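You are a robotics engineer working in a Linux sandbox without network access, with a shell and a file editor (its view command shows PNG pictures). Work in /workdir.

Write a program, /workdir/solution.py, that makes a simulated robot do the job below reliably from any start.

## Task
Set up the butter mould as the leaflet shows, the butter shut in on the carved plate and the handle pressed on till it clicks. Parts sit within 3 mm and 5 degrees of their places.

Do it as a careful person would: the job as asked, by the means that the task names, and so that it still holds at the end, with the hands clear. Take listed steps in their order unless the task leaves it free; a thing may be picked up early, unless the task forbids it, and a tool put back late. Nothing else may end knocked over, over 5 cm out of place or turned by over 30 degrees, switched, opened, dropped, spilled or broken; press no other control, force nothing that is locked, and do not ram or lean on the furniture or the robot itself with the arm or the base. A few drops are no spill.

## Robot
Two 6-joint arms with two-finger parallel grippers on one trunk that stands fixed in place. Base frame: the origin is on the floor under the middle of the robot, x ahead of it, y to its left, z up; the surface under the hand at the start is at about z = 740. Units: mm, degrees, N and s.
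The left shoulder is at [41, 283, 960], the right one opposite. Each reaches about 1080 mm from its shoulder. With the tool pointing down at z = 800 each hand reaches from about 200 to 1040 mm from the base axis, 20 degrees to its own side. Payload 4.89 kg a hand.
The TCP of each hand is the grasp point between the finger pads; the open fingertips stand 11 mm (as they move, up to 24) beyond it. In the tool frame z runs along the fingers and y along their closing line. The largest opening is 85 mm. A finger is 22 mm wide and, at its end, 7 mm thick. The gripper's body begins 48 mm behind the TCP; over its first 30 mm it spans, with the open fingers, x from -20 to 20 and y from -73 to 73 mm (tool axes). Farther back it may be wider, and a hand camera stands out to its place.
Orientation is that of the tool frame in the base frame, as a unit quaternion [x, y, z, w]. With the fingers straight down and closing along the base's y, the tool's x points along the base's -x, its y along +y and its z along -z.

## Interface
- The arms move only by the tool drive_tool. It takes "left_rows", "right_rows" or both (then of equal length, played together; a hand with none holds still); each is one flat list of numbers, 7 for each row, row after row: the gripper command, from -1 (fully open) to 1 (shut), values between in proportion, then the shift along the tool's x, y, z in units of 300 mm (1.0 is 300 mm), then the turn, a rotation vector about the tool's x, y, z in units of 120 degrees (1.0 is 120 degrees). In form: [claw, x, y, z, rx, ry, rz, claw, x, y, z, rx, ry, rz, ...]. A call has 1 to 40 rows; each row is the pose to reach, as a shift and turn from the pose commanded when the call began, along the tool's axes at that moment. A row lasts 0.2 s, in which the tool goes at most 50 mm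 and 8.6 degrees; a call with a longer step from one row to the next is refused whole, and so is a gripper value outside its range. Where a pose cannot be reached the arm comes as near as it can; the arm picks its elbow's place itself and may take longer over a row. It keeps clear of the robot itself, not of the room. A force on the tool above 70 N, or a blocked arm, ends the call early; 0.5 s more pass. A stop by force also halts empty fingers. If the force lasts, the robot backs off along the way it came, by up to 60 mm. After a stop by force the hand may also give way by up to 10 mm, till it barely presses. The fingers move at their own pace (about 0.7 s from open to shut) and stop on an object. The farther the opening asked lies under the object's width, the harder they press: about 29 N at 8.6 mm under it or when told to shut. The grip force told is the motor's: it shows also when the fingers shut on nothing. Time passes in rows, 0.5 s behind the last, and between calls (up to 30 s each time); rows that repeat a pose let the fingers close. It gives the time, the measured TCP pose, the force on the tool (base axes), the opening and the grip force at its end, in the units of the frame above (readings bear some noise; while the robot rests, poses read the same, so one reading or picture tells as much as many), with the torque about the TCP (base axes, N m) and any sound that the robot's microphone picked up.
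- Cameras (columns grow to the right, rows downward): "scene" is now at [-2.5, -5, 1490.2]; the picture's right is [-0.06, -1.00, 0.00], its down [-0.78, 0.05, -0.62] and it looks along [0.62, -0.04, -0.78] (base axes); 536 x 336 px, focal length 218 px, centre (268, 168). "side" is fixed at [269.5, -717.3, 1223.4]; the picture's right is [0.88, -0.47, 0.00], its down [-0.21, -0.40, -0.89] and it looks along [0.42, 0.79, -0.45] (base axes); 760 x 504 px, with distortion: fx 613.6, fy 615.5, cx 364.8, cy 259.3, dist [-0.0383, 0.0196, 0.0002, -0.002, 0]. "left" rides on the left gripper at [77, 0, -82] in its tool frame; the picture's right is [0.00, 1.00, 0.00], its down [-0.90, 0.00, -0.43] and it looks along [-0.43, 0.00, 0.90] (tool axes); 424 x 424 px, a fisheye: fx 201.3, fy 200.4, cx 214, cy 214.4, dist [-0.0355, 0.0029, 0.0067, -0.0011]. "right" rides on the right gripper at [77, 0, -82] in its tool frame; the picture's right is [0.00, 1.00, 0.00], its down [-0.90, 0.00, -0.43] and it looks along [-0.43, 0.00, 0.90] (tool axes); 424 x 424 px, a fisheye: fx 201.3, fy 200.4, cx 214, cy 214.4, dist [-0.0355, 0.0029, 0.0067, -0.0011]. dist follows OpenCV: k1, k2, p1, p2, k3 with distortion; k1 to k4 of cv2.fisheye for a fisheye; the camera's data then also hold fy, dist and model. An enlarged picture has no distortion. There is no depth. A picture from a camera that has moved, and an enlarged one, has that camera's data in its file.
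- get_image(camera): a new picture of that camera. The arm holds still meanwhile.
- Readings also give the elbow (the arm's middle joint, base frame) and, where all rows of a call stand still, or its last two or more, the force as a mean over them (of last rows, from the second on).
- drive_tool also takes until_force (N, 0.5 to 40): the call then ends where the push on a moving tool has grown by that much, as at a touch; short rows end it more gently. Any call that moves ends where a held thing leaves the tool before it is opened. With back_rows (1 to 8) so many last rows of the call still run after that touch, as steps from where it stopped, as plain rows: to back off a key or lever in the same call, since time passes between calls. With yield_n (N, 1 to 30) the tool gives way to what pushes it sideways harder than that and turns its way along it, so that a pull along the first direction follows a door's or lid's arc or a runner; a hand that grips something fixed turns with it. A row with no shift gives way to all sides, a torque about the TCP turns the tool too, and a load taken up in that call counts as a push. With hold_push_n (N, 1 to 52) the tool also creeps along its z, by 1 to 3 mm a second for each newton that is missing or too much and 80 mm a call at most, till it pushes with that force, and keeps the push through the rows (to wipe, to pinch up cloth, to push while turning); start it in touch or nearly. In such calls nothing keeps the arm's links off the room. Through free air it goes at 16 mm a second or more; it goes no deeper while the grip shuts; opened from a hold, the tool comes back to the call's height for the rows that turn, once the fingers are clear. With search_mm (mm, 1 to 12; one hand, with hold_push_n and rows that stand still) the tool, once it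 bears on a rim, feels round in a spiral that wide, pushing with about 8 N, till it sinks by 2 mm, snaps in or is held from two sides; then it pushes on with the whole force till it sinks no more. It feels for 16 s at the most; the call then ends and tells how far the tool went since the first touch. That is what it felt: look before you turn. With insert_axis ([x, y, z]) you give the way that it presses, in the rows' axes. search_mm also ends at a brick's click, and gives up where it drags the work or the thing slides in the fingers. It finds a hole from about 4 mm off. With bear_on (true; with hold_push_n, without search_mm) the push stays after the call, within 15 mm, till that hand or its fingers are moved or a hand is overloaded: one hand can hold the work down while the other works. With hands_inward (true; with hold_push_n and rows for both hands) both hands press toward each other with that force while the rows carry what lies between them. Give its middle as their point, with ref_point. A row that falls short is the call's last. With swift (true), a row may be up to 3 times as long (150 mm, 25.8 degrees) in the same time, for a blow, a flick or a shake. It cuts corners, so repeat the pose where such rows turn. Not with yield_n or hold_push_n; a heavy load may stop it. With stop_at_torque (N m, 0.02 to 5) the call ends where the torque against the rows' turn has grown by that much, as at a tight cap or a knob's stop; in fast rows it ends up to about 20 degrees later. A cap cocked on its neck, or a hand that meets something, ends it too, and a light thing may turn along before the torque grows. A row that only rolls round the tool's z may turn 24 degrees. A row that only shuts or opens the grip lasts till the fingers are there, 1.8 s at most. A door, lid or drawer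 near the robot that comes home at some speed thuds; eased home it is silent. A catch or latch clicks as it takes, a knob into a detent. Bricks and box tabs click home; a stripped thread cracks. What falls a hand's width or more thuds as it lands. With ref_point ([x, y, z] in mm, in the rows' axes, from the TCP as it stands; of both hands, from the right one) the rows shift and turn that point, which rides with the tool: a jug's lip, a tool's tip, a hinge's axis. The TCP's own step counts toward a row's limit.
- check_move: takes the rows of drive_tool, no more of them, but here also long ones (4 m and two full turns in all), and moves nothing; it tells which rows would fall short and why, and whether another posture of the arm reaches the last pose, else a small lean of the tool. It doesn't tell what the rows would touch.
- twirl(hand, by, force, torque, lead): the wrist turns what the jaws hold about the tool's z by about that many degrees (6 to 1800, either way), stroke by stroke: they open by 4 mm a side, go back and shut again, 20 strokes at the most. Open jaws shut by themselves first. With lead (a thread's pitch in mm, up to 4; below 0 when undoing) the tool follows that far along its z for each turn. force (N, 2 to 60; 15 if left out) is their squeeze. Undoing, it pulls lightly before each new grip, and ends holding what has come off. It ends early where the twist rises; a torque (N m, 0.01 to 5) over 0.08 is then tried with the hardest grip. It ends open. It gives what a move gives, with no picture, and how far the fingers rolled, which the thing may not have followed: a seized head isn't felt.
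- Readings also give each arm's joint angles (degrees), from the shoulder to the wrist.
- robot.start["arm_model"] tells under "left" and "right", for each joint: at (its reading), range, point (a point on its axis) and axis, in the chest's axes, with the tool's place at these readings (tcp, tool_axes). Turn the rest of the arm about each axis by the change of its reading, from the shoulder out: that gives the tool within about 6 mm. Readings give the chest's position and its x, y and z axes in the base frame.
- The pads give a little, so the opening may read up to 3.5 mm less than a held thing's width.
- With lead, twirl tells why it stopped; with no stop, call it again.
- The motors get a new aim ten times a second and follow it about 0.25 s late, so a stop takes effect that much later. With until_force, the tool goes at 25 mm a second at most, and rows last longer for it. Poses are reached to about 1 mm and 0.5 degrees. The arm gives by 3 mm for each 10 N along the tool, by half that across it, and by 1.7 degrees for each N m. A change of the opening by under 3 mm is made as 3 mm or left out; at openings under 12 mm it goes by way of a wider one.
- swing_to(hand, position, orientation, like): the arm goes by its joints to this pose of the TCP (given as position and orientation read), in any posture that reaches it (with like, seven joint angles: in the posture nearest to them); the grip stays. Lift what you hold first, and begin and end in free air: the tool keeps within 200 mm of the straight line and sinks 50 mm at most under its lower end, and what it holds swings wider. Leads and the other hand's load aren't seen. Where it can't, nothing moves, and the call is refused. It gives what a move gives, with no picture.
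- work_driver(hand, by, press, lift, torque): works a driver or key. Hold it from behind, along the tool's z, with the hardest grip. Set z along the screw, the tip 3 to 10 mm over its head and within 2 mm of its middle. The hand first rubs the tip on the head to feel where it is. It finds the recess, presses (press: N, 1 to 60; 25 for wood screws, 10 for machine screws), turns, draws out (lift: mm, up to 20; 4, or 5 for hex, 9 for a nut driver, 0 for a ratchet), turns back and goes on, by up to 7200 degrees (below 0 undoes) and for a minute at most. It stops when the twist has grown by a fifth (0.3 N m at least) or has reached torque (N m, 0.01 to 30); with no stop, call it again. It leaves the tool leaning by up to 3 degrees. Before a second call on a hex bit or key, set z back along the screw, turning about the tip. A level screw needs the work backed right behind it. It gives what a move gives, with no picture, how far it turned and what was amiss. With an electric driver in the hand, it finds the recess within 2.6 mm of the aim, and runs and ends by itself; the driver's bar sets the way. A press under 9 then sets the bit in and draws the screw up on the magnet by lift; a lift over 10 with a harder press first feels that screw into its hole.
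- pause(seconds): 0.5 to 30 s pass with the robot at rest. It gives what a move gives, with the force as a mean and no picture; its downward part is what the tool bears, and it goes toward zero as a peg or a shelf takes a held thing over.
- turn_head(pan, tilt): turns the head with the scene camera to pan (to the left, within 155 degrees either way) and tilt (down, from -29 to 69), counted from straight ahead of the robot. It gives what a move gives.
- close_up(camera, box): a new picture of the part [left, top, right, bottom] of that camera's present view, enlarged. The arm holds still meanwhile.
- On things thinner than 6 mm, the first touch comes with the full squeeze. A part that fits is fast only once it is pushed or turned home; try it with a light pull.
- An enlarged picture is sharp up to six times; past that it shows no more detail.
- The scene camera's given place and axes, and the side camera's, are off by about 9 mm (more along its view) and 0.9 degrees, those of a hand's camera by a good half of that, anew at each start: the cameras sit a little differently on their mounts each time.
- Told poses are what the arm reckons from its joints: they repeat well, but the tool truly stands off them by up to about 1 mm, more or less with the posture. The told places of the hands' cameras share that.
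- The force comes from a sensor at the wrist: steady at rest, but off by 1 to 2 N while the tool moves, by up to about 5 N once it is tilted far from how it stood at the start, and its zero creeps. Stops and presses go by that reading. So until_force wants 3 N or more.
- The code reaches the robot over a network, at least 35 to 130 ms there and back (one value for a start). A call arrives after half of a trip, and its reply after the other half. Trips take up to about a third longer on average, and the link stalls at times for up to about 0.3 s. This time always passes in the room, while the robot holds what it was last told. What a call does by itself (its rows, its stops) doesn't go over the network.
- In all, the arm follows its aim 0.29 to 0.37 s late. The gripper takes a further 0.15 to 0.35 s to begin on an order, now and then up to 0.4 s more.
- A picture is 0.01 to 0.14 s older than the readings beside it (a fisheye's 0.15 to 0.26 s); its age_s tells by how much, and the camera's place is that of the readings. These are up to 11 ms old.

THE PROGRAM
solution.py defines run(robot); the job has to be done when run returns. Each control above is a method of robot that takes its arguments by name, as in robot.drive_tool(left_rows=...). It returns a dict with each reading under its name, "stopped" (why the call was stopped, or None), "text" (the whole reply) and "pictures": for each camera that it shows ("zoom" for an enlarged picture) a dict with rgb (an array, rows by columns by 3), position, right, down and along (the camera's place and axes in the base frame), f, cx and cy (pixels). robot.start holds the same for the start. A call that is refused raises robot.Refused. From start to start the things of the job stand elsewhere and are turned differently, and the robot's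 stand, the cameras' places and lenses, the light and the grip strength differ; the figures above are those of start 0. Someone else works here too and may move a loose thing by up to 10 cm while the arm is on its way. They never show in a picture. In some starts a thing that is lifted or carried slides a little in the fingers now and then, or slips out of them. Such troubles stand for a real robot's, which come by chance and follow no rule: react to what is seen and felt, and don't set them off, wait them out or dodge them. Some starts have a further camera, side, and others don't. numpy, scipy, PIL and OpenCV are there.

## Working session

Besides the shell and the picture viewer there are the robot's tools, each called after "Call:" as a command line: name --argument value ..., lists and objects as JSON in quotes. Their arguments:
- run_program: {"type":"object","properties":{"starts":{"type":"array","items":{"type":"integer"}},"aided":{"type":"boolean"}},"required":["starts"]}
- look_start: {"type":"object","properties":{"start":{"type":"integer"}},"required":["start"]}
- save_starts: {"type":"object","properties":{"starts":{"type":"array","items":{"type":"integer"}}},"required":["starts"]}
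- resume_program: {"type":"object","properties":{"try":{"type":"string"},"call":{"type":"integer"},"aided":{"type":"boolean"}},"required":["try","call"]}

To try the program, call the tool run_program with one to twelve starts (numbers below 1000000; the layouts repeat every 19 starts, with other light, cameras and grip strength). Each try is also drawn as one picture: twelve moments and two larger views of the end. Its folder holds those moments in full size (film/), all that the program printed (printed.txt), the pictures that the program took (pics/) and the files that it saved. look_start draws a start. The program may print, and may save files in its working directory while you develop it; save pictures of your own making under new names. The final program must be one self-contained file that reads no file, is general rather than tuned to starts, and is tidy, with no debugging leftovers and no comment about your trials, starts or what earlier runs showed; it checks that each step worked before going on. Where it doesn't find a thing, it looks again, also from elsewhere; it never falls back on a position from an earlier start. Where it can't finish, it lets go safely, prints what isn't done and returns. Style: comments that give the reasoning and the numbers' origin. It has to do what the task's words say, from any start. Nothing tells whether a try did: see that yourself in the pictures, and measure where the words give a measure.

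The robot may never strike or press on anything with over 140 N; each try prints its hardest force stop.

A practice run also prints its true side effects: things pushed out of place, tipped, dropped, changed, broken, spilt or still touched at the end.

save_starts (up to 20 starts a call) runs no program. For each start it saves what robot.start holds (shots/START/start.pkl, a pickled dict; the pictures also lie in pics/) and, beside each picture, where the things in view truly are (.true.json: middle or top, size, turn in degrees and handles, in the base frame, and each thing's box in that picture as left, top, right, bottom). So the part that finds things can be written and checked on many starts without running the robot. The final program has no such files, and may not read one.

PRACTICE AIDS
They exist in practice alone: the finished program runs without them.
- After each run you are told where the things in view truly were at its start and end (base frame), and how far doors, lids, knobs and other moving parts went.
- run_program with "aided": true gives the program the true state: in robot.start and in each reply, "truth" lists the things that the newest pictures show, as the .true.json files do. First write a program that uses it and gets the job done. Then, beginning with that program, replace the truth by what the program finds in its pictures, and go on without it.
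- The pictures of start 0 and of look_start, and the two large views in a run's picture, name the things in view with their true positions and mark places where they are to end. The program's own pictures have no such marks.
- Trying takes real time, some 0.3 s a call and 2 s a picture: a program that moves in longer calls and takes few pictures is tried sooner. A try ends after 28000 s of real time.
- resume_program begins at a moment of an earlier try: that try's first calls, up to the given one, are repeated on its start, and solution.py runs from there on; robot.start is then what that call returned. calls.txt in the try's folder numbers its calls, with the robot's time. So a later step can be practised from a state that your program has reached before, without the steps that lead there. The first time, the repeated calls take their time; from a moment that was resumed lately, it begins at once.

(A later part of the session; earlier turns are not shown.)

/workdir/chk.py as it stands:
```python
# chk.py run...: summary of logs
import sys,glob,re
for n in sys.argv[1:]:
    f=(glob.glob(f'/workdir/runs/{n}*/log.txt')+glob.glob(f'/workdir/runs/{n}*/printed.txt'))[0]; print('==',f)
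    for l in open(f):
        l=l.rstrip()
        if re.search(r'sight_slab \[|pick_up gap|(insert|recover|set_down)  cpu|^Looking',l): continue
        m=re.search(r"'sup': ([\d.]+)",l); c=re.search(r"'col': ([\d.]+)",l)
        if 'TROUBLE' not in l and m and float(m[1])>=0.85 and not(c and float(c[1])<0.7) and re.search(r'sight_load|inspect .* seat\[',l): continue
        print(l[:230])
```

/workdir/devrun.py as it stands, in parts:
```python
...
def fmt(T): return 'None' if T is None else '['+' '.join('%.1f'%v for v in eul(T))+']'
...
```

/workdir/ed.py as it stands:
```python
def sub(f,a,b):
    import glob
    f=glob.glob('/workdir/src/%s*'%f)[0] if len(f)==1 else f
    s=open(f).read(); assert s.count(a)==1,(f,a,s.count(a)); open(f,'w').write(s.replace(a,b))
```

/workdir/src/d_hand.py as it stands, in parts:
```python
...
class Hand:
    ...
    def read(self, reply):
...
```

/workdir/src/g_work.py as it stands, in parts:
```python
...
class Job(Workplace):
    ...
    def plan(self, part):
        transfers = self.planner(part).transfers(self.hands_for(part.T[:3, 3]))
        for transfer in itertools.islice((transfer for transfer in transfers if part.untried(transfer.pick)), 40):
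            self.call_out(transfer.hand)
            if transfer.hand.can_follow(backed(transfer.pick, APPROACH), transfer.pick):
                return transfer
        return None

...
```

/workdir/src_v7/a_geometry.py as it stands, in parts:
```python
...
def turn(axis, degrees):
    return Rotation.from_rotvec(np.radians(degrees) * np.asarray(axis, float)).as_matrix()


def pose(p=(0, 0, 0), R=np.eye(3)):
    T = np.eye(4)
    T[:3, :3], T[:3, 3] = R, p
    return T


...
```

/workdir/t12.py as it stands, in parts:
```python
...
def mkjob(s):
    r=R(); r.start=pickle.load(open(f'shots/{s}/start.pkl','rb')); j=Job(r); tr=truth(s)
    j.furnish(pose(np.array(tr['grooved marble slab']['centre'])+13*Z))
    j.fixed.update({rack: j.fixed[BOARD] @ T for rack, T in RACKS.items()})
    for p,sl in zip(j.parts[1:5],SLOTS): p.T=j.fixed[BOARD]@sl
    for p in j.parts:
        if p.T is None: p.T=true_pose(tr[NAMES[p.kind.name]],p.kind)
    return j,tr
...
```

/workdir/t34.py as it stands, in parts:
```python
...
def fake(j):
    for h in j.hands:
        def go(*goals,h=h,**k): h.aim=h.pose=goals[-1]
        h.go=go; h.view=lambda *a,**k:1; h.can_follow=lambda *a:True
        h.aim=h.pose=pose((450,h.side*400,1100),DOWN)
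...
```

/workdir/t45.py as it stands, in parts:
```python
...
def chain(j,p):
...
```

Call:
run_program --starts '[80,82,83,84,85,87]'

```text
start 80: the program ran to its end; ended at 769 s after 385 calls; force stops 0; side effects: none; picture: runs/037_start80/film.png
truly, at the start (base frame, mm): carved plate middle [754.0, -50.0, 761.0], turned 12.0 degrees; long mould side middle [695.0, 300.0, 786.0], turned -90.0 degrees; short mould end middle [820.0, 300.0, 780.0], turned -90.0 degrees; long mould side middle [755.0, 300.0, 786.0], turned -90.0 degrees; short mould end middle [880.0, 300.0, 780.0], turned -90.0 degrees; cold butter pat middle [608.0, -107.0, 764.0], turned -74.0 degrees; mould presser middle [857.0, 22.0, 771.0], turned -90.0 degrees; presser handle middle [949.0, 205.0, 761.0], turned -137.0 degrees; grooved marble slab middle [735.0, 100.0, 765.0], turned -90.0 degrees; butter board middle [785.0, 100.0, 752.0], turned -90.0 degrees
truly, at the end (base frame, mm): carved plate middle [735.0, 100.0, 779.0], turned 90.0 degrees; long mould side middle [706.0, 100.0, 800.0], turned -90.0 degrees; short mould end middle [735.0, 49.0, 806.0], turned 0.0 degrees; long mould side middle [764.0, 100.0, 800.0], turned -90.0 degrees; short mould end middle [735.0, 151.0, 806.0], turned -180.0 degrees; cold butter pat middle [734.0, 100.0, 805.0], turned -90.0 degrees; mould presser middle [735.0, 99.0, 841.0], turned -90.0 degrees; presser handle middle [735.0, 99.0, 865.0], turned -146.0 degrees
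Looking again, as the carved plate slipped out of the fingers.
Looking again, as the butter slipped out of the fingers.
Looking again, as the presser slipped out of the fingers.
Looking again, as the handle slipped out of the fingers.
The mould is set up and the handle has clicked.

start 82: the program ran to its end; ended at 831 s after 405 calls; force stops 0; side effects: none; picture: runs/037_start82/film.png
truly, at the start (base frame, mm): carved plate middle [607.0, -226.0, 761.0], turned -52.0 degrees; long mould side middle [645.0, 250.0, 786.0], turned -90.0 degrees; short mould end middle [770.0, 250.0, 780.0], turned -90.0 degrees; long mould side middle [705.0, 250.0, 786.0], turned -90.0 degrees; short mould end middle [830.0, 250.0, 780.0], turned -90.0 degrees; cold butter pat middle [715.0, -135.0, 769.0], turned -90.0 degrees; mould presser middle [833.0, -40.0, 771.0], turned -98.0 degrees; presser handle middle [829.0, 50.0, 773.0], turned 12.0 degrees; grooved marble slab middle [685.0, 50.0, 765.0], turned -90.0 degrees; butter board middle [735.0, 50.0, 752.0], turned -90.0 degrees
truly, at the end (base frame, mm): carved plate middle [685.0, 50.0, 779.0], turned -90.0 degrees; long mould side middle [656.0, 50.0, 800.0], turned -90.0 degrees; short mould end middle [685.0, -1.0, 806.0], turned 0.0 degrees; long mould side middle [714.0, 50.0, 800.0], turned -90.0 degrees; short mould end middle [685.0, 101.0, 806.0], turned 180.0 degrees; cold butter pat middle [684.0, 52.0, 805.0], turned 90.0 degrees; mould presser middle [685.0, 50.0, 841.0], turned -90.0 degrees; presser handle middle [685.0, 50.0, 865.0], turned 5.0 degrees
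truly, parts that move: linen top drawer slides from 0 (shut) to 230 (open) mm: 0 at the start, 0 to 0 on the way, 0 at the end
Looking again, as the carved plate slipped out of the fingers.
Looking again, as the butter slipped out of the fingers.
Looking again, as the presser slipped out of the fingers.
Looking again, as the handle slipped out of the fingers.
The mould is set up and the handle has clicked.

start 83: the program ran to its end; ended at 1175 s after 555 calls; force stops 0; side effects: none; picture: runs/037_start83/film.png
truly, at the start (base frame, mm): carved plate middle [749.0, -22.0, 761.0], turned 99.0 degrees; long mould side middle [595.0, 150.0, 786.0], turned -90.0 degrees; short mould end middle [720.0, 150.0, 780.0], turned -90.0 degrees; long mould side middle [655.0, 150.0, 786.0], turned -90.0 degrees; short mould end middle [780.0, 150.0, 780.0], turned -90.0 degrees; cold butter pat middle [492.0, -209.0, 757.0], turned 94.0 degrees; mould presser middle [560.0, -327.0, 771.0], turned 50.0 degrees; presser handle middle [665.0, -235.0, 773.0], turned -34.0 degrees; grooved marble slab middle [635.0, -50.0, 765.0], turned -90.0 degrees; butter board middle [685.0, -50.0, 752.0], turned -90.0 degrees; butter mould leaflet middle [1019.0, -126.0, 873.0], turned -92.0 degrees
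truly, at the end (base frame, mm): carved plate middle [635.0, -50.0, 779.0], turned 90.0 degrees; long mould side middle [606.0, -51.0, 800.0], turned -90.0 degrees; short mould end middle [635.0, -102.0, 806.0], turned 0.0 degrees; long mould side middle [664.0, -51.0, 800.0], turned -90.0 degrees; short mould end middle [635.0, 0.0, 806.0], turned 180.0 degrees; cold butter pat middle [636.0, -52.0, 805.0], turned 90.0 degrees; mould presser middle [434.0, -279.0, 757.0], turned -150.0 degrees; presser handle middle [665.0, -235.0, 773.0], turned -34.0 degrees
truly, parts that move: linen top drawer slides from 0 (shut) to 230 (open) mm: 0 at the start, 0 to 0 on the way, 0 at the end
Looking again, as the carved plate slipped out of the fingers.
Looking again, as the butter slipped out of the fingers.
Looking again, as the presser slipped out of the fingers.
Stopping, as the presser could not be put in its seat.
Not done: the presser is not in its seat; the handle is not in its seat; the handle is not pressed on.

start 84: the program ran to its end; ended at 1047 s after 547 calls; force stops 0; side effects: none; picture: runs/037_start84/film.png
truly, at the start (base frame, mm): carved plate middle [602.0, -255.0, 761.0], turned 137.0 degrees; long mould side middle [645.0, 150.0, 786.0], turned -90.0 degrees; short mould end middle [770.0, 150.0, 780.0], turned -90.0 degrees; long mould side middle [705.0, 150.0, 786.0], turned -90.0 degrees; short mould end middle [830.0, 150.0, 780.0], turned -90.0 degrees; cold butter pat middle [828.0, -104.0, 769.0], turned 53.0 degrees; mould presser middle [821.0, 31.0, 771.0], turned -166.0 degrees; presser handle middle [908.0, -224.0, 757.0], turned -104.0 degrees; grooved marble slab middle [685.0, -50.0, 765.0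], turned -90.0 degrees; butter board middle [735.0, -50.0, 752.0], turned -90.0 degrees
truly, at the end (base frame, mm): carved plate middle [685.0, -50.0, 779.0], turned 90.0 degrees; long mould side middle [656.0, -51.0, 800.0], turned -90.0 degrees; short mould end middle [685.0, -102.0, 806.0], turned 0.0 degrees; long mould side middle [714.0, -51.0, 800.0], turned -90.0 degrees; short mould end middle [685.0, 1.0, 806.0], turned 0.0 degrees; cold butter pat middle [686.0, -52.0, 805.0], turned 90.0 degrees; mould presser middle [485.0, -278.0, 757.0], turned 150.0 degrees; presser handle middle [908.0, -224.0, 757.0], turned -105.0 degrees
Looking again, as the carved plate slipped out of the fingers.
Looking again, as the butter slipped out of the fingers.
Looking again, as the presser slipped out of the fingers.
Stopping, as the presser could not be put in its seat.
Not done: the presser is not in its seat; the handle is not in its seat; the handle is not pressed on.

start 85: the program ran to its end; ended at 785 s after 381 calls; force stops 0; side effects: none; picture: runs/037_start85/film.png
truly, at the start (base frame, mm): carved plate middle [511.0, -63.0, 755.0], turned 45.0 degrees; long mould side middle [595.0, 250.0, 786.0], turned -90.0 degrees; short mould end middle [720.0, 250.0, 780.0], turned -90.0 degrees; long mould side middle [655.0, 250.0, 786.0], turned -90.0 degrees; short mould end middle [780.0, 250.0, 780.0], turned -90.0 degrees; cold butter pat middle [568.0, -169.0, 769.0], turned -173.0 degrees; mould presser middle [764.0, -218.0, 771.0], turned 68.0 degrees; presser handle middle [611.0, -89.0, 773.0], turned -31.0 degrees; grooved marble slab middle [635.0, 50.0, 765.0], turned -90.0 degrees; butter board middle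 [685.0, 50.0, 752.0], turned -90.0 degrees
truly, at the end (base frame, mm): carved plate middle [635.0, 50.0, 779.0], turned 90.0 degrees; long mould side middle [606.0, 49.0, 800.0], turned -90.0 degrees; short mould end middle [635.0, -2.0, 806.0], turned 180.0 degrees; long mould side middle [664.0, 49.0, 800.0], turned -90.0 degrees; short mould end middle [635.0, 100.0, 806.0], turned 180.0 degrees; cold butter pat middle [636.0, 48.0, 805.0], turned -91.0 degrees; mould presser middle [635.0, 50.0, 841.0], turned 90.0 degrees; presser handle middle [635.0, 50.0, 865.0], turned -32.0 degrees
truly, parts that move: linen top drawer slides from 0 (shut) to 230 (open) mm: 0 at the start, 0 to 0 on the way, 0 at the end; linen second drawer slides from 0 (shut) to 230 (open) mm: -0 at the start, -0 to -0 on the way, -0 at the end
Looking again, as the carved plate slipped out of the fingers.
Looking again, as the butter slipped out of the fingers.
Looking again, as the presser slipped out of the fingers.
Looking again, as the handle slipped out of the fingers.
The mould is set up and the handle has clicked.

start 87: the program ran to its end; ended at 870 s after 427 calls; force stops 0; side effects: none; picture: runs/037_start87/film.png
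truly, at the start (base frame, mm): carved plate middle [594.0, -232.0, 761.0], turned -18.0 degrees; long mould side middle [595.0, 250.0, 786.0], turned -90.0 degrees; short mould end middle [720.0, 250.0, 780.0], turned -90.0 degrees; long mould side middle [655.0, 250.0, 786.0], turned -90.0 degrees; short mould end middle [780.0, 250.0, 780.0], turned -90.0 degrees; cold butter pat middle [730.0, -100.0, 769.0], turned 170.0 degrees; mould presser middle [758.0, -214.0, 771.0], turned 28.0 degrees; presser handle middle [826.0, -47.0, 773.0], turned -34.0 degrees; grooved marble slab middle [635.0, 50.0, 765.0], turned -90.0 degrees; butter board middle [685.0, 50.0, 752.0], turned -90.0 degrees
truly, at the end (base frame, mm): carved plate middle [635.0, 50.0, 779.0], turned -90.0 degrees; long mould side middle [606.0, 49.0, 800.0], turned -90.0 degrees; short mould end middle [635.0, -2.0, 806.0], turned -180.0 degrees; long mould side middle [664.0, 49.0, 800.0], turned -90.0 degrees; short mould end middle [635.0, 101.0, 806.0], turned 180.0 degrees; cold butter pat middle [634.0, 48.0, 805.0], turned 90.0 degrees; mould presser middle [636.0, 49.0, 841.0], turned 90.0 degrees; presser handle middle [636.0, 49.0, 865.0], turned -32.0 degrees
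truly, parts that move: linen top drawer slides from 0 (shut) to 230 (open) mm: 0 at the start, 0 to 0 on the way, 0 at the end; linen second drawer slides from 0 (shut) to 230 (open) mm: -0 at the start, -0 to -0 on the way, -0 at the end
Looking again, as the carved plate slipped out of the fingers.
Looking again, as the butter slipped out of the fingers.
Looking again, as the presser slipped out of the fingers.
Looking again, as the handle slipped out of the fingers.
The mould is set up and the handle has clicked.
```

```bash
cd /workdir; python3 chk.py 037_start83 037_start84 | grep -n -A45 "FORCED DROP presser" | cut -c1-220
```

```text
39:254   529    FORCED DROP presser 7 [635.0 -49.5 875.9 -0.1 0.1 89.8]
40-254   529 insert TROUBLE the presser slipped out of the fingers {'col': 0.99, 'sup': 0.97, 'rgb': '0.17 0.23 -0.37 -0.28 -0.86 -0.51'}
41-263   546 search presser[597.1 89.8 812.1 -47.6 -78.9 46.6] cpu 19
42-270   579 search presser cpu 25
43-270   579 inspect presser False None {'sup': 0.0, 'col': 0.7, 'rgb': '0.19 0.27 -0.38 -0.23 -1.80 -0.26'} cpu 26
44-295   653 search presser[595.8 -252.8 768.6 136.3 0.2 85.5] cpu 23
45-301   686 inspect presser True [595.6 -252.7 768.7 135.3 0.0 85.4] {'sup': 0.99, 'col': 0.78, 'rgb': '0.13 0.19 -0.33 -0.21 -0.32 -0.08'} cpu 1
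46-302   686 plan right seat=False up=[ 0.    0.66 -0.75] roll=16 w=22 open=68 lean=29 yaw=85 held=[-18.0 -8.0 20.8 -74.0 0.0 180.0] cpu 1
47-318   719 inspect presser True [432.6 -282.7 757.0 135.0 0.0 30.4] {'sup': 0.99, 'col': 1.0, 'rgb': '0.16 0.21 -0.38 -0.27 -0.41 -0.19'} cpu 0
48-319   719 plan right seat=False up=[ 0.    0.66 -0.75] roll=16 w=22 open=69 lean=29 yaw=27 held=[0.0 -8.0 22.8 -73.9 -5.8 178.3] cpu 0
49-335   751 inspect presser True [434.2 -283.9 756.8 137.0 0.7 60.6] {'sup': 0.97, 'col': 0.82, 'rgb': '0.13 0.19 -0.35 -0.21 -0.40 -0.18'} cpu 0
50-336   751 plan right seat=False up=[ 0.    0.66 -0.75] roll=16 w=22 open=69 lean=31 yaw=57 held=[0.0 -8.0 22.8 -73.9 -5.8 178.3] cpu 1
51-352   783 inspect presser True [432.6 -281.7 756.9 135.3 0.1 31.0] {'sup': 0.98, 'col': 0.99, 'rgb': '0.16 0.21 -0.37 -0.27 -0.41 -0.17'} cpu 0
52-353   783 plan right seat=False up=[ 0.    0.66 -0.75] roll=16 w=22 open=69 lean=30 yaw=28 held=[0.0 -8.0 22.8 -73.9 -5.8 178.3] cpu 0
53-369   814 inspect presser True [435.5 -283.1 756.9 136.0 0.7 61.1] {'sup': 0.99, 'col': 0.81, 'rgb': '0.13 0.19 -0.34 -0.21 -0.35 -0.12'} cpu 0
54-370   814 plan right seat=False up=[ 0.    0.66 -0.75] roll=16 w=22 open=69 lean=30 yaw=58 held=[0.0 -8.0 22.8 -73.9 -5.8 178.3] cpu 0
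55-376   825 sight_load held [-2.4 -7.6 32.2 -86.7 -5.4 179.9] [432.3 -277.7 779.1 123.9 0.8 60.3] {'col': 0.99, 'sup': 0.84, 'rgb': '0.17 0.25 -0.40 -0.28 -1.20 -0.66'} F -0.8 sq 22.1 cpu 1
56-386   846 inspect presser True [433.6 -280.0 756.9 136.1 0.1 30.3] {'sup': 0.97, 'col': 0.99, 'rgb': '0.16 0.21 -0.37 -0.27 -0.37 -0.16'} cpu 0
57-387   846 plan right seat=False up=[ 0.    0.66 -0.75] roll=16 w=22 open=69 lean=31 yaw=27 held=[0.0 -8.0 22.8 -73.9 -5.8 178.3] cpu 0
58-403   878 inspect presser True [433.7 -283.9 756.5 136.2 0.6 60.7] {'sup': 0.98, 'col': 0.82, 'rgb': '0.13 0.19 -0.34 -0.21 -0.40 -0.19'} cpu 0
59-404   878 plan right seat=False up=[ 0.    0.66 -0.75] roll=16 w=22 open=69 lean=31 yaw=57 held=[0.0 -8.0 22.8 -73.9 -5.8 178.3] cpu 0
60-410   888 sight_load held [-2.2 -7.6 32.3 -86.5 -5.7 179.9] [430.0 -277.9 778.7 124.2 1.0 59.6] {'col': 0.99, 'sup': 0.82, 'rgb': '0.18 0.25 -0.39 -0.28 -1.17 -0.67'} F -1.2 sq 22.4 cpu 1
61-420   908 inspect presser True [432.7 -281.4 757.0 137.5 0.1 30.9] {'sup': 0.83, 'col': 0.99, 'rgb': '0.16 0.21 -0.37 -0.27 -0.40 -0.15'} cpu 0
62-422   912 plan left seat=False up=[ 0.    0.66 -0.75] roll=-8 w=46 open=60 lean=35 yaw=28 held=[0.0 0.0 28.4 -8.0 5.9 179.2] cpu 1
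63-439   947 search presser[433.9 -280.2 757.3 136.2 0.6 -0.9] cpu 12
64-439   947 inspect presser True [433.9 -280.2 757.3 136.2 0.6 -0.9] {'sup': 0.88, 'col': 1.0, 'rgb': '0.18 0.22 -0.41 -0.32 -0.48 -0.23'} cpu 13
65-440   947 plan right seat=False up=[ 0.    0.66 -0.75] roll=-8 w=46 open=59 lean=36 yaw=-1 held=[-0.0 0.0 28.4 -8.0 0.0 180.0] cpu 1
66-456   990 inspect presser True [434.1 -278.1 757.2 136.5 0.4 -30.5] {'sup': 0.81, 'col': 1.0, 'rgb': '0.19 0.22 -0.39 -0.34 -0.50 -0.31'} cpu 0
67-457   990 plan right seat=False up=[ 0.    0.66 -0.75] roll=-8 w=46 open=59 lean=36 yaw=-30 held=[-0.0 0.0 28.4 -8.0 0.0 180.0] cpu 1
68-473  1021 inspect presser True [433.9 -277.2 756.8 136.1 0.3 -1.5] {'sup': 0.96, 'col': 1.0, 'rgb': '0.18 0.22 -0.41 -0.32 -0.50 -0.26'} cpu 0
69-474  1021 plan right seat=False up=[ 0.    0.66 -0.75] roll=16 w=22 open=69 lean=31 yaw=2 held=[0.0 -8.0 22.8 -73.9 5.8 -178.3] cpu 1
70-480  1032 sight_load held [-0.5 -7.1 29.4 -87.2 5.7 180.0] [433.8 -272.7 781.4 123.6 -0.6 0.4] {'col': 1.0, 'sup': 0.82, 'rgb': '0.19 0.24 -0.40 -0.29 -0.86 -0.53'} F -1.0 sq 21.0 cpu 1
71-490  1053 inspect presser True [434.8 -280.6 757.4 136.0 1.0 30.3] {'sup': 0.94, 'col': 0.99, 'rgb': '0.16 0.21 -0.37 -0.27 -0.37 -0.15'} cpu 0
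72-491  1053 plan right seat=False up=[ 0.    0.66 -0.75] roll=16 w=22 open=69 lean=30 yaw=27 held=[0.0 -8.0 22.8 -73.9 -5.8 178.3] cpu 0
73-507  1084 inspect presser True [434.8 -283.6 756.5 136.6 0.7 60.5] {'sup': 0.97, 'col': 0.83, 'rgb': '0.13 0.19 -0.35 -0.21 -0.39 -0.17'} cpu 0
74-508  1084 plan right seat=False up=[ 0.    0.66 -0.75] roll=16 w=22 open=69 lean=31 yaw=57 held=[0.0 -8.0 22.8 -73.9 -5.8 178.3] cpu 0
75-524  1115 inspect presser True [434.4 -280.2 757.0 135.8 0.1 29.9] {'sup': 0.99, 'col': 0.99, 'rgb': '0.16 0.21 -0.37 -0.27 -0.40 -0.15'} cpu 1
76-525  1115 plan right seat=False up=[ 0.    0.66 -0.75] roll=16 w=22 open=69 lean=30 yaw=27 held=[0.0 -8.0 22.8 -73.9 -5.8 178.3] cpu 0
77-541  1148 inspect presser True [435.4 -282.7 756.8 136.0 0.5 61.7] {'sup': 0.97, 'col': 0.8, 'rgb': '0.13 0.19 -0.34 -0.20 -0.40 -0.20'} cpu 0
78-542  1148 plan right seat=False up=[ 0.    0.66 -0.75] roll=16 w=22 open=69 lean=30 yaw=58 held=[0.0 -8.0 22.8 -73.9 -5.8 178.3] cpu 0
79-== /workdir/runs/037_start84/log.txt
80- 11    20 calibrate right True [-2.8 0.3 -10.0 -0.1 0.2 0.6] slab [684.9 -50.0 779.5 0.0 -0.0 -0.1] white [197. 190. 187.] cpu 0
81- 18    36 calibrate left True [-4.6 -9.1 1.9 0.2 -0.4 0.6] slab [685.6 -50.5 778.4 0.0 -0.0 -0.0] white [194. 189. 186.] cpu 0
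82- 35    65 take_stock board [50.3 -0.1 -38.0 -0.0 0.0 -0.2] leaflet [257.6 -2.9 -38.0 -0.0 0.0 -0.0] carved plate[602.0 -255.0 761.0 -0.4 0.6 136.9] butter[828.5 -104.0 769.3 -1.1 -0.3 52.5] presser[822.1 30.6 770.0 -0
83- 39    95 inspect carved plate True [601.8 -254.8 761.8 -0.6 0.3 137.1] {'sup': 1.0, 'col': 0.97, 'rgb': '0.31 0.37 -0.40 -0.31 -0.70 -0.45'} cpu 0
84- 40    95 plan right seat=True up=[0. 0. 1.] roll=0 w=46 open=70 lean=1 yaw=-43 held=[-0.0 0.0 23.6 180.0 0.0 0.0] cpu 3
--
114:280   540    FORCED DROP presser 7 [726.1 -25.0 876.3 0.1 0.2 67.1]
115-280   540 insert TROUBLE the presser slipped out of the fingers {'col': 0.89, 'sup': 0.93, 'rgb': '0.13 0.23 -0.37 -0.24 -0.61 -0.29'}
116-288   556 search presser[782.4 -51.6 769.3 135.9 0.2 83.3] cpu 9
117-295   579 inspect presser True [782.6 -51.1 769.1 135.3 0.0 83.5] {'sup': 0.94, 'col': 1.0, 'rgb': '0.22 0.27 -0.43 -0.37 -0.76 -0.41'} cpu 1
118-296   579 plan right seat=False up=[ 0.    0.66 -0.75] roll=16 w=22 open=70 lean=31 yaw=77 held=[-9.0 -8.0 24.8 -73.7 -11.5 176.6] cpu 1
119-312   614 inspect presser True [484.1 -278.4 757.7 134.7 0.1 29.4] {'sup': 0.96, 'col': 1.0, 'rgb': '0.16 0.20 -0.39 -0.30 -0.30 -0.09'} cpu 1
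120-313   614 plan right seat=False up=[ 0.    0.66 -0.75] roll=16 w=22 open=69 lean=29 yaw=26 held=[0.0 -8.0 22.8 -73.9 -5.8 178.3] cpu 0
121-329   644 inspect presser True [484.4 -278.9 757.1 137.6 0.5 0.2] {'sup': 0.85, 'col': 1.0, 'rgb': '0.17 0.23 -0.41 -0.33 -0.52 -0.21'} cpu 1
122-330   644 plan right seat=False up=[ 0.    0.66 -0.75] roll=-8 w=46 open=59 lean=34 yaw=0 held=[-0.0 0.0 26.4 -8.0 0.0 180.0] cpu 1
123-346   674 inspect presser True [484.1 -277.6 756.8 136.8 -0.1 -31.0] {'sup': 0.96, 'col': 1.0, 'rgb': '0.18 0.22 -0.39 -0.34 -0.51 -0.26'} cpu 0
124-347   674 plan right seat=False up=[ 0.    0.66 -0.75] roll=-8 w=46 open=73 lean=35 yaw=-31 held=[-0.0 0.0 28.4 -8.0 0.0 180.0] cpu 1
125-363   706 inspect presser True [484.0 -277.8 756.8 137.9 0.3 -1.3] {'sup': 0.83, 'col': 1.0, 'rgb': '0.17 0.22 -0.41 -0.33 -0.51 -0.18'} cpu 0
126-364   706 plan right seat=False up=[ 0.    0.66 -0.75] roll=-8 w=46 open=60 lean=34 yaw=1 held=[-9.0 -0.0 28.4 -8.0 -5.9 -179.2] cpu 1
127-373   724 sight_load held [-9.7 -2.1 29.6 -8.4 -4.5 -179.1] [484.4 -280.7 780.4 138.0 -1.2 -30.4] {'col': 0.67, 'sup': 0.95, 'rgb': '0.12 0.18 -0.27 -0.21 -0.50 -0.24'} F -1.2 sq 29.0 cpu 1
128-380   736 search presser[484.4 -278.5 758.1 -136.3 -0.5 150.7] cpu 12
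129-380   736 inspect presser True [484.4 -278.5 758.1 -136.3 -0.5 150.7] {'sup': 0.82, 'col': 1.0, 'rgb': '0.18 0.22 -0.39 -0.34 -0.50 -0.28'} cpu 13
130-381   736 plan right seat=False up=[ 0.   -0.66 -0.75] roll=-8 w=46 open=59 lean=36 yaw=-29 held=[0.0 0.0 26.4 8.0 0.0 0.0] cpu 0
131-397   780 inspect presser True [484.9 -278.2 757.2 -136.7 -0.6 -179.4] {'sup': 0.94, 'col': 1.0, 'rgb': '0.17 0.22 -0.41 -0.34 -0.45 -0.20'} cpu 0
132-398   780 plan right seat=False up=[ 0.   -0.66 -0.75] roll=-8 w=46 open=74 lean=36 yaw=4 held=[-0.0 0.0 28.4 8.0 5.9 0.8] cpu 1
133-414   810 inspect presser True [485.2 -278.1 756.9 -136.8 0.1 150.1] {'sup': 0.92, 'col': 1.0, 'rgb': '0.18 0.23 -0.39 -0.34 -0.51 -0.31'} cpu 0
134-415   810 plan right seat=False up=[ 0.   -0.66 -0.75] roll=-8 w=46 open=60 lean=36 yaw=-33 held=[0.0 0.0 28.4 8.0 -5.9 -0.8] cpu 1
135-431   842 inspect presser True [483.9 -277.4 756.8 -137.2 -0.3 178.2] {'sup': 0.87, 'col': 1.0, 'rgb': '0.17 0.22 -0.40 -0.33 -0.50 -0.19'} cpu 0
136-432   842 plan right seat=False up=[ 0.   -0.66 -0.75] roll=-8 w=46 open=60 lean=35 yaw=1 held=[-0.0 0.0 28.4 8.0 5.9 0.8] cpu 1
137-448   871 inspect presser True [484.9 -278.0 757.0 -136.7 0.0 149.5] {'sup': 0.94, 'col': 1.0, 'rgb': '0.18 0.22 -0.39 -0.34 -0.51 -0.22'} cpu 0
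138-449   871 plan right seat=False up=[ 0.   -0.66 -0.75] roll=-8 w=46 open=60 lean=36 yaw=-28 held=[-0.0 0.0 28.4 8.0 5.9 0.8] cpu 0
139-465   901 inspect presser True [483.4 -278.4 757.6 -135.9 -0.6 178.5] {'sup': 0.94, 'col': 1.0, 'rgb': '0.17 0.22 -0.40 -0.33 -0.53 -0.21'} cpu 0
140-466   901 plan right seat=False up=[ 0.   -0.66 -0.75] roll=-8 w=46 open=60 lean=36 yaw=1 held=[-0.0 0.0 28.4 8.0 5.9 0.8] cpu 1
141-482   930 inspect presser True [484.6 -277.5 757.2 -136.6 0.0 150.4] {'sup': 0.83, 'col': 1.0, 'rgb': '0.18 0.22 -0.39 -0.34 -0.47 -0.26'} cpu 0
142-483   930 plan right seat=False up=[ 0.   -0.66 -0.75] roll=-8 w=46 open=60 lean=36 yaw=-27 held=[-0.0 0.0 28.4 8.0 5.9 0.8] cpu 1
143-499   961 inspect presser True [483.6 -278.2 757.6 -135.9 -0.3 178.7] {'sup': 0.93, 'col': 1.0, 'rgb': '0.17 0.22 -0.40 -0.33 -0.50 -0.18'} cpu 0
144-500   961 plan right seat=False up=[ 0.   -0.66 -0.75] roll=-8 w=46 open=60 lean=36 yaw=2 held=[-0.0 0.0 28.4 8.0 5.9 0.8] cpu 0
145-516   991 inspect presser True [484.6 -277.8 757.0 -136.6 -0.1 150.1] {'sup': 0.94, 'col': 1.0, 'rgb': '0.18 0.23 -0.39 -0.34 -0.53 -0.28'} cpu 0
146-517   991 plan right seat=False up=[ 0.   -0.66 -0.75] roll=-8 w=46 open=60 lean=36 yaw=-27 held=[-0.0 0.0 28.4 8.0 5.9 0.8] cpu 0
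147-533  1021 inspect presser True [483.6 -277.6 756.7 -137.9 -0.2 179.0] {'sup': 0.85, 'col': 1.0, 'rgb': '0.16 0.22 -0.40 -0.33 -0.49 -0.17'} cpu 0
148-534  1021 plan right seat=False up=[ 0.   -0.66 -0.75] roll=-8 w=46 open=74 lean=34 yaw=2 held=[-0.0 0.0 28.4 8.0 5.9 0.8] cpu 0
```

```bash
cd /workdir; grep -A3 "plan right seat=False up=\[ 0.    0.66" runs/037_start83/log.txt | grep sight_load | cut -c1-170 | head -20; PYTHONPATH=. python3 - <<'E'
from ed import sub
sub('b','turn(X, 139)[2], turn(Y, 158)[2]','turn(X, 136)[2], turn(Y, 157)[2]')
sub('e','''        if by_edges or roll:
            return fetch
''','''        if by_edges:
            return fetch
''')
sub('e','''        return ([(True, side, 0) for side in ([Z, -Z] if kind.soft else [Z])]
''','''        return ([(True, side, 0) for side in ([Z, -Z] if kind.soft else [Z]) if not roll]
''')
sub('e','''        if self.may_fetch and not kind.round:
            # At the end of the arm's reach the pads may have to meet the part askew. That is good for a fetch
            # only, and by more than 16 degrees they would squeeze it out.
''','''        if self.may_fetch and not kind.round:
            # The pads may have to meet a tilted part askew. That is too unsure a hold for the seat,
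            # and by more than 16 degrees they would squeeze it out.
''')
E
cat > t46.py <<'E'
import sys; sys.argv=['x','0','0']
exec(open('t45.py').read().split("if __name__=='__main__':\n  for")[0])
for s,p_,e in [(7,(595.6,-252.7,768.7),(135.3,0,85.4)),(8,(782.6,-51.1,769.1),(135.3,0,83.5)),(8,(484.4,-278.5,757.1),(-136.3,0,150)),(8,(880,-151.1,769.1),(135.3,0,83.5)),(8,(880,-151.1,769.1),(135.3,0,-83.5)),(8,(880,-151.1,769.1),(135.3,0,0)),(8,(880,-151.1,769.1),(135.3,0,180))]:
    j,tr=mkjob(s); fake(j)
    for p in j.parts[:6]: p.T=j.slab@p.seat; p.done=True
    p=j.parts[6]; p.T=pose(p_,Rotation.from_euler('xyz',e,degrees=True).as_matrix()); t0=time.time(); t=j.plan(p)
    print(t and (t.width,t.opening,t.up,fmt(t.held)),chain(j,p),'%.0fs'%(time.time()-t0))
E
python3 t46.py
```

```text
308   697 sight_load held [-19.8 -8.1 18.3 -90.2 1.3 179.8] [597.2 -250.1 800.8 120.3 -1.0 85.2] {'col': 1.0, 'sup': 0.89, 'rgb': '0.22 0.25 -0.39 -0.30 -1.15 -0.52'} F -
311   705 sight_load held [-20.4 -7.9 18.9 -90.4 1.9 179.6] [434.9 -279.4 779.4 138.9 -0.5 29.8] {'col': 0.82, 'sup': 0.91, 'rgb': '0.14 0.20 -0.33 -0.20 -0.84 -0.42'} F 
325   729 sight_load held [-4.8 -7.2 35.1 -88.2 -4.6 179.2] [434.3 -273.2 776.6 121.6 -0.6 29.1] {'col': 0.73, 'sup': 0.86, 'rgb': '0.13 0.21 -0.33 -0.18 -0.67 -0.48'} F 
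328   736 sight_load held [-2.4 -7.8 32.4 -88.0 -6.9 179.6] [435.9 -283.5 781.3 139.4 1.7 61.3] {'col': 0.99, 'sup': 0.9, 'rgb': '0.18 0.24 -0.39 -0.28 -1.24 -0.73'} F -0
342   762 sight_load held [-2.4 -7.7 32.5 -87.1 -4.4 -179.9] [431.2 -278.1 778.9 123.6 0.2 59.0] {'col': 0.97, 'sup': 0.86, 'rgb': '0.17 0.24 -0.39 -0.26 -1.11 -0.58'} F 
345   769 sight_load held [-1.3 -7.6 31.7 -87.7 -4.4 179.8] [434.5 -280.6 780.3 138.4 -0.4 30.3] {'col': 0.9, 'sup': 0.86, 'rgb': '0.15 0.22 -0.34 -0.22 -0.68 -0.42'} F -
359   793 sight_load held [-4.7 -7.1 35.2 -87.9 -3.4 179.3] [435.0 -272.0 776.7 122.3 -1.7 28.8] {'col': 0.78, 'sup': 0.9, 'rgb': '0.14 0.20 -0.33 -0.19 -0.61 -0.39'} F -
362   800 sight_load held [-1.7 -7.8 32.7 -88.0 -4.4 179.7] [434.5 -283.6 781.0 138.9 1.0 60.6] {'col': 0.99, 'sup': 0.92, 'rgb': '0.17 0.24 -0.38 -0.28 -1.15 -0.64'} F 0
376   825 sight_load held [-2.4 -7.6 32.2 -86.7 -5.4 179.9] [432.3 -277.7 779.1 123.9 0.8 60.3] {'col': 0.99, 'sup': 0.84, 'rgb': '0.17 0.25 -0.40 -0.28 -1.20 -0.66'} F -
379   832 sight_load held [0.1 -7.0 29.8 -86.6 -6.5 179.8] [433.6 -282.2 781.6 139.0 0.6 30.9] {'col': 0.91, 'sup': 0.9, 'rgb': '0.16 0.22 -0.34 -0.23 -0.73 -0.46'} F -0.
393   856 sight_load held [-5.2 -7.6 34.4 -88.4 -3.4 179.4] [436.0 -271.3 776.3 122.5 -1.3 28.2] {'col': 0.8, 'sup': 0.85, 'rgb': '0.14 0.21 -0.34 -0.19 -0.70 -0.49'} F -
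396   862 sight_load held [-2.8 -7.8 32.2 -87.7 -5.6 179.8] [435.9 -282.7 781.8 139.4 1.6 61.4] {'col': 1.0, 'sup': 0.85, 'rgb': '0.18 0.25 -0.40 -0.29 -1.25 -0.74'} F -0
410   888 sight_load held [-2.2 -7.6 32.3 -86.5 -5.7 179.9] [430.0 -277.9 778.7 124.2 1.0 59.6] {'col': 0.99, 'sup': 0.82, 'rgb': '0.18 0.25 -0.39 -0.28 -1.17 -0.67'} F -
413   894 sight_load held [-0.7 -7.3 31.2 -86.8 -5.7 179.6] [434.0 -280.8 781.1 139.0 -0.1 30.5] {'col': 0.9, 'sup': 0.86, 'rgb': '0.16 0.22 -0.34 -0.22 -0.74 -0.49'} F -
446   970 sight_load held [-0.8 -1.1 31.1 -5.9 2.8 179.6] [434.5 -282.5 784.6 138.1 -1.2 0.9] {'col': 0.99, 'sup': 0.93, 'rgb': '0.15 0.25 -0.37 -0.28 -0.71 -0.38'} F 0.3
449   977 sight_load held [-0.5 -1.3 30.4 -6.8 1.8 -179.9] [434.2 -279.6 781.0 137.9 0.8 -31.1] {'col': 0.89, 'sup': 0.93, 'rgb': '0.14 0.27 -0.39 -0.23 -0.76 -0.32'} F 0
463  1002 sight_load held [-0.5 -1.4 30.6 -7.0 1.6 -179.8] [433.9 -280.5 786.1 137.4 -0.5 -30.1] {'col': 0.85, 'sup': 0.92, 'rgb': '0.14 0.27 -0.38 -0.22 -0.82 -0.40'} F 
466  1008 sight_load held [-0.8 -1.4 31.4 -6.5 2.7 179.9] [435.3 -280.4 779.6 139.3 -0.3 1.0] {'col': 1.0, 'sup': 0.93, 'rgb': '0.15 0.24 -0.37 -0.29 -0.71 -0.43'} F 0.3 
480  1032 sight_load held [-0.5 -7.1 29.4 -87.2 5.7 180.0] [433.8 -272.7 781.4 123.6 -0.6 0.4] {'col': 1.0, 'sup': 0.82, 'rgb': '0.19 0.24 -0.40 -0.29 -0.86 -0.53'} F -1.
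483  1039 sight_load held [-0.7 -7.1 30.6 -87.5 8.3 -179.9] [434.2 -279.6 779.1 138.7 -2.1 28.0] {'col': 0.95, 'sup': 0.94, 'rgb': '0.16 0.24 -0.39 -0.25 -0.89 -0.61'} F 
(22, 60, array([-1., -0.,  0.]), '[-18.0 -8.0 44.8 -70.5 -34.4 168.7]') ['r r16 l42', 'r r0 l42', 'rS r0 l0'] 16s
(22, 73, array([-1., -0.,  0.]), '[9.0 -8.0 24.8 -71.7 -28.7 171.0]') ['r r16 l39', 'r r0 l42', 'rS r0 l0'] 11s
(22, 74, array([-1., -0.,  0.]), '[-9.0 -8.0 26.8 70.5 -34.4 11.3]') ['r r16 l43', 'l r0 l30', 'rS r0 l0'] 11s
(46, 85, array([1., 0., 0.]), '[0.0 -0.0 29.3 -18.3 28.7 171.0]') ['r r-16 l38', 'r r0 l42', 'rS r0 l0'] 16s
(22, 74, array([-1., -0.,  0.]), '[-9.0 8.0 26.8 -70.5 -34.4 -11.3]') ['r r-16 l42', 'l r0 l30', 'rS r0 l0'] 13s
(22, 73, array([-1., -0.,  0.]), '[0.0 -8.0 30.8 -71.7 -28.7 171.0]') ['r r16 l39', 'r r0 l42', 'rS r0 l0'] 10s
(22, 73, array([1., 0., 0.]), '[9.0 8.0 24.8 -71.7 28.7 9.0]') ['r r-16 l39', 'l r0 l42', 'rS r0 l0'] 12s
```

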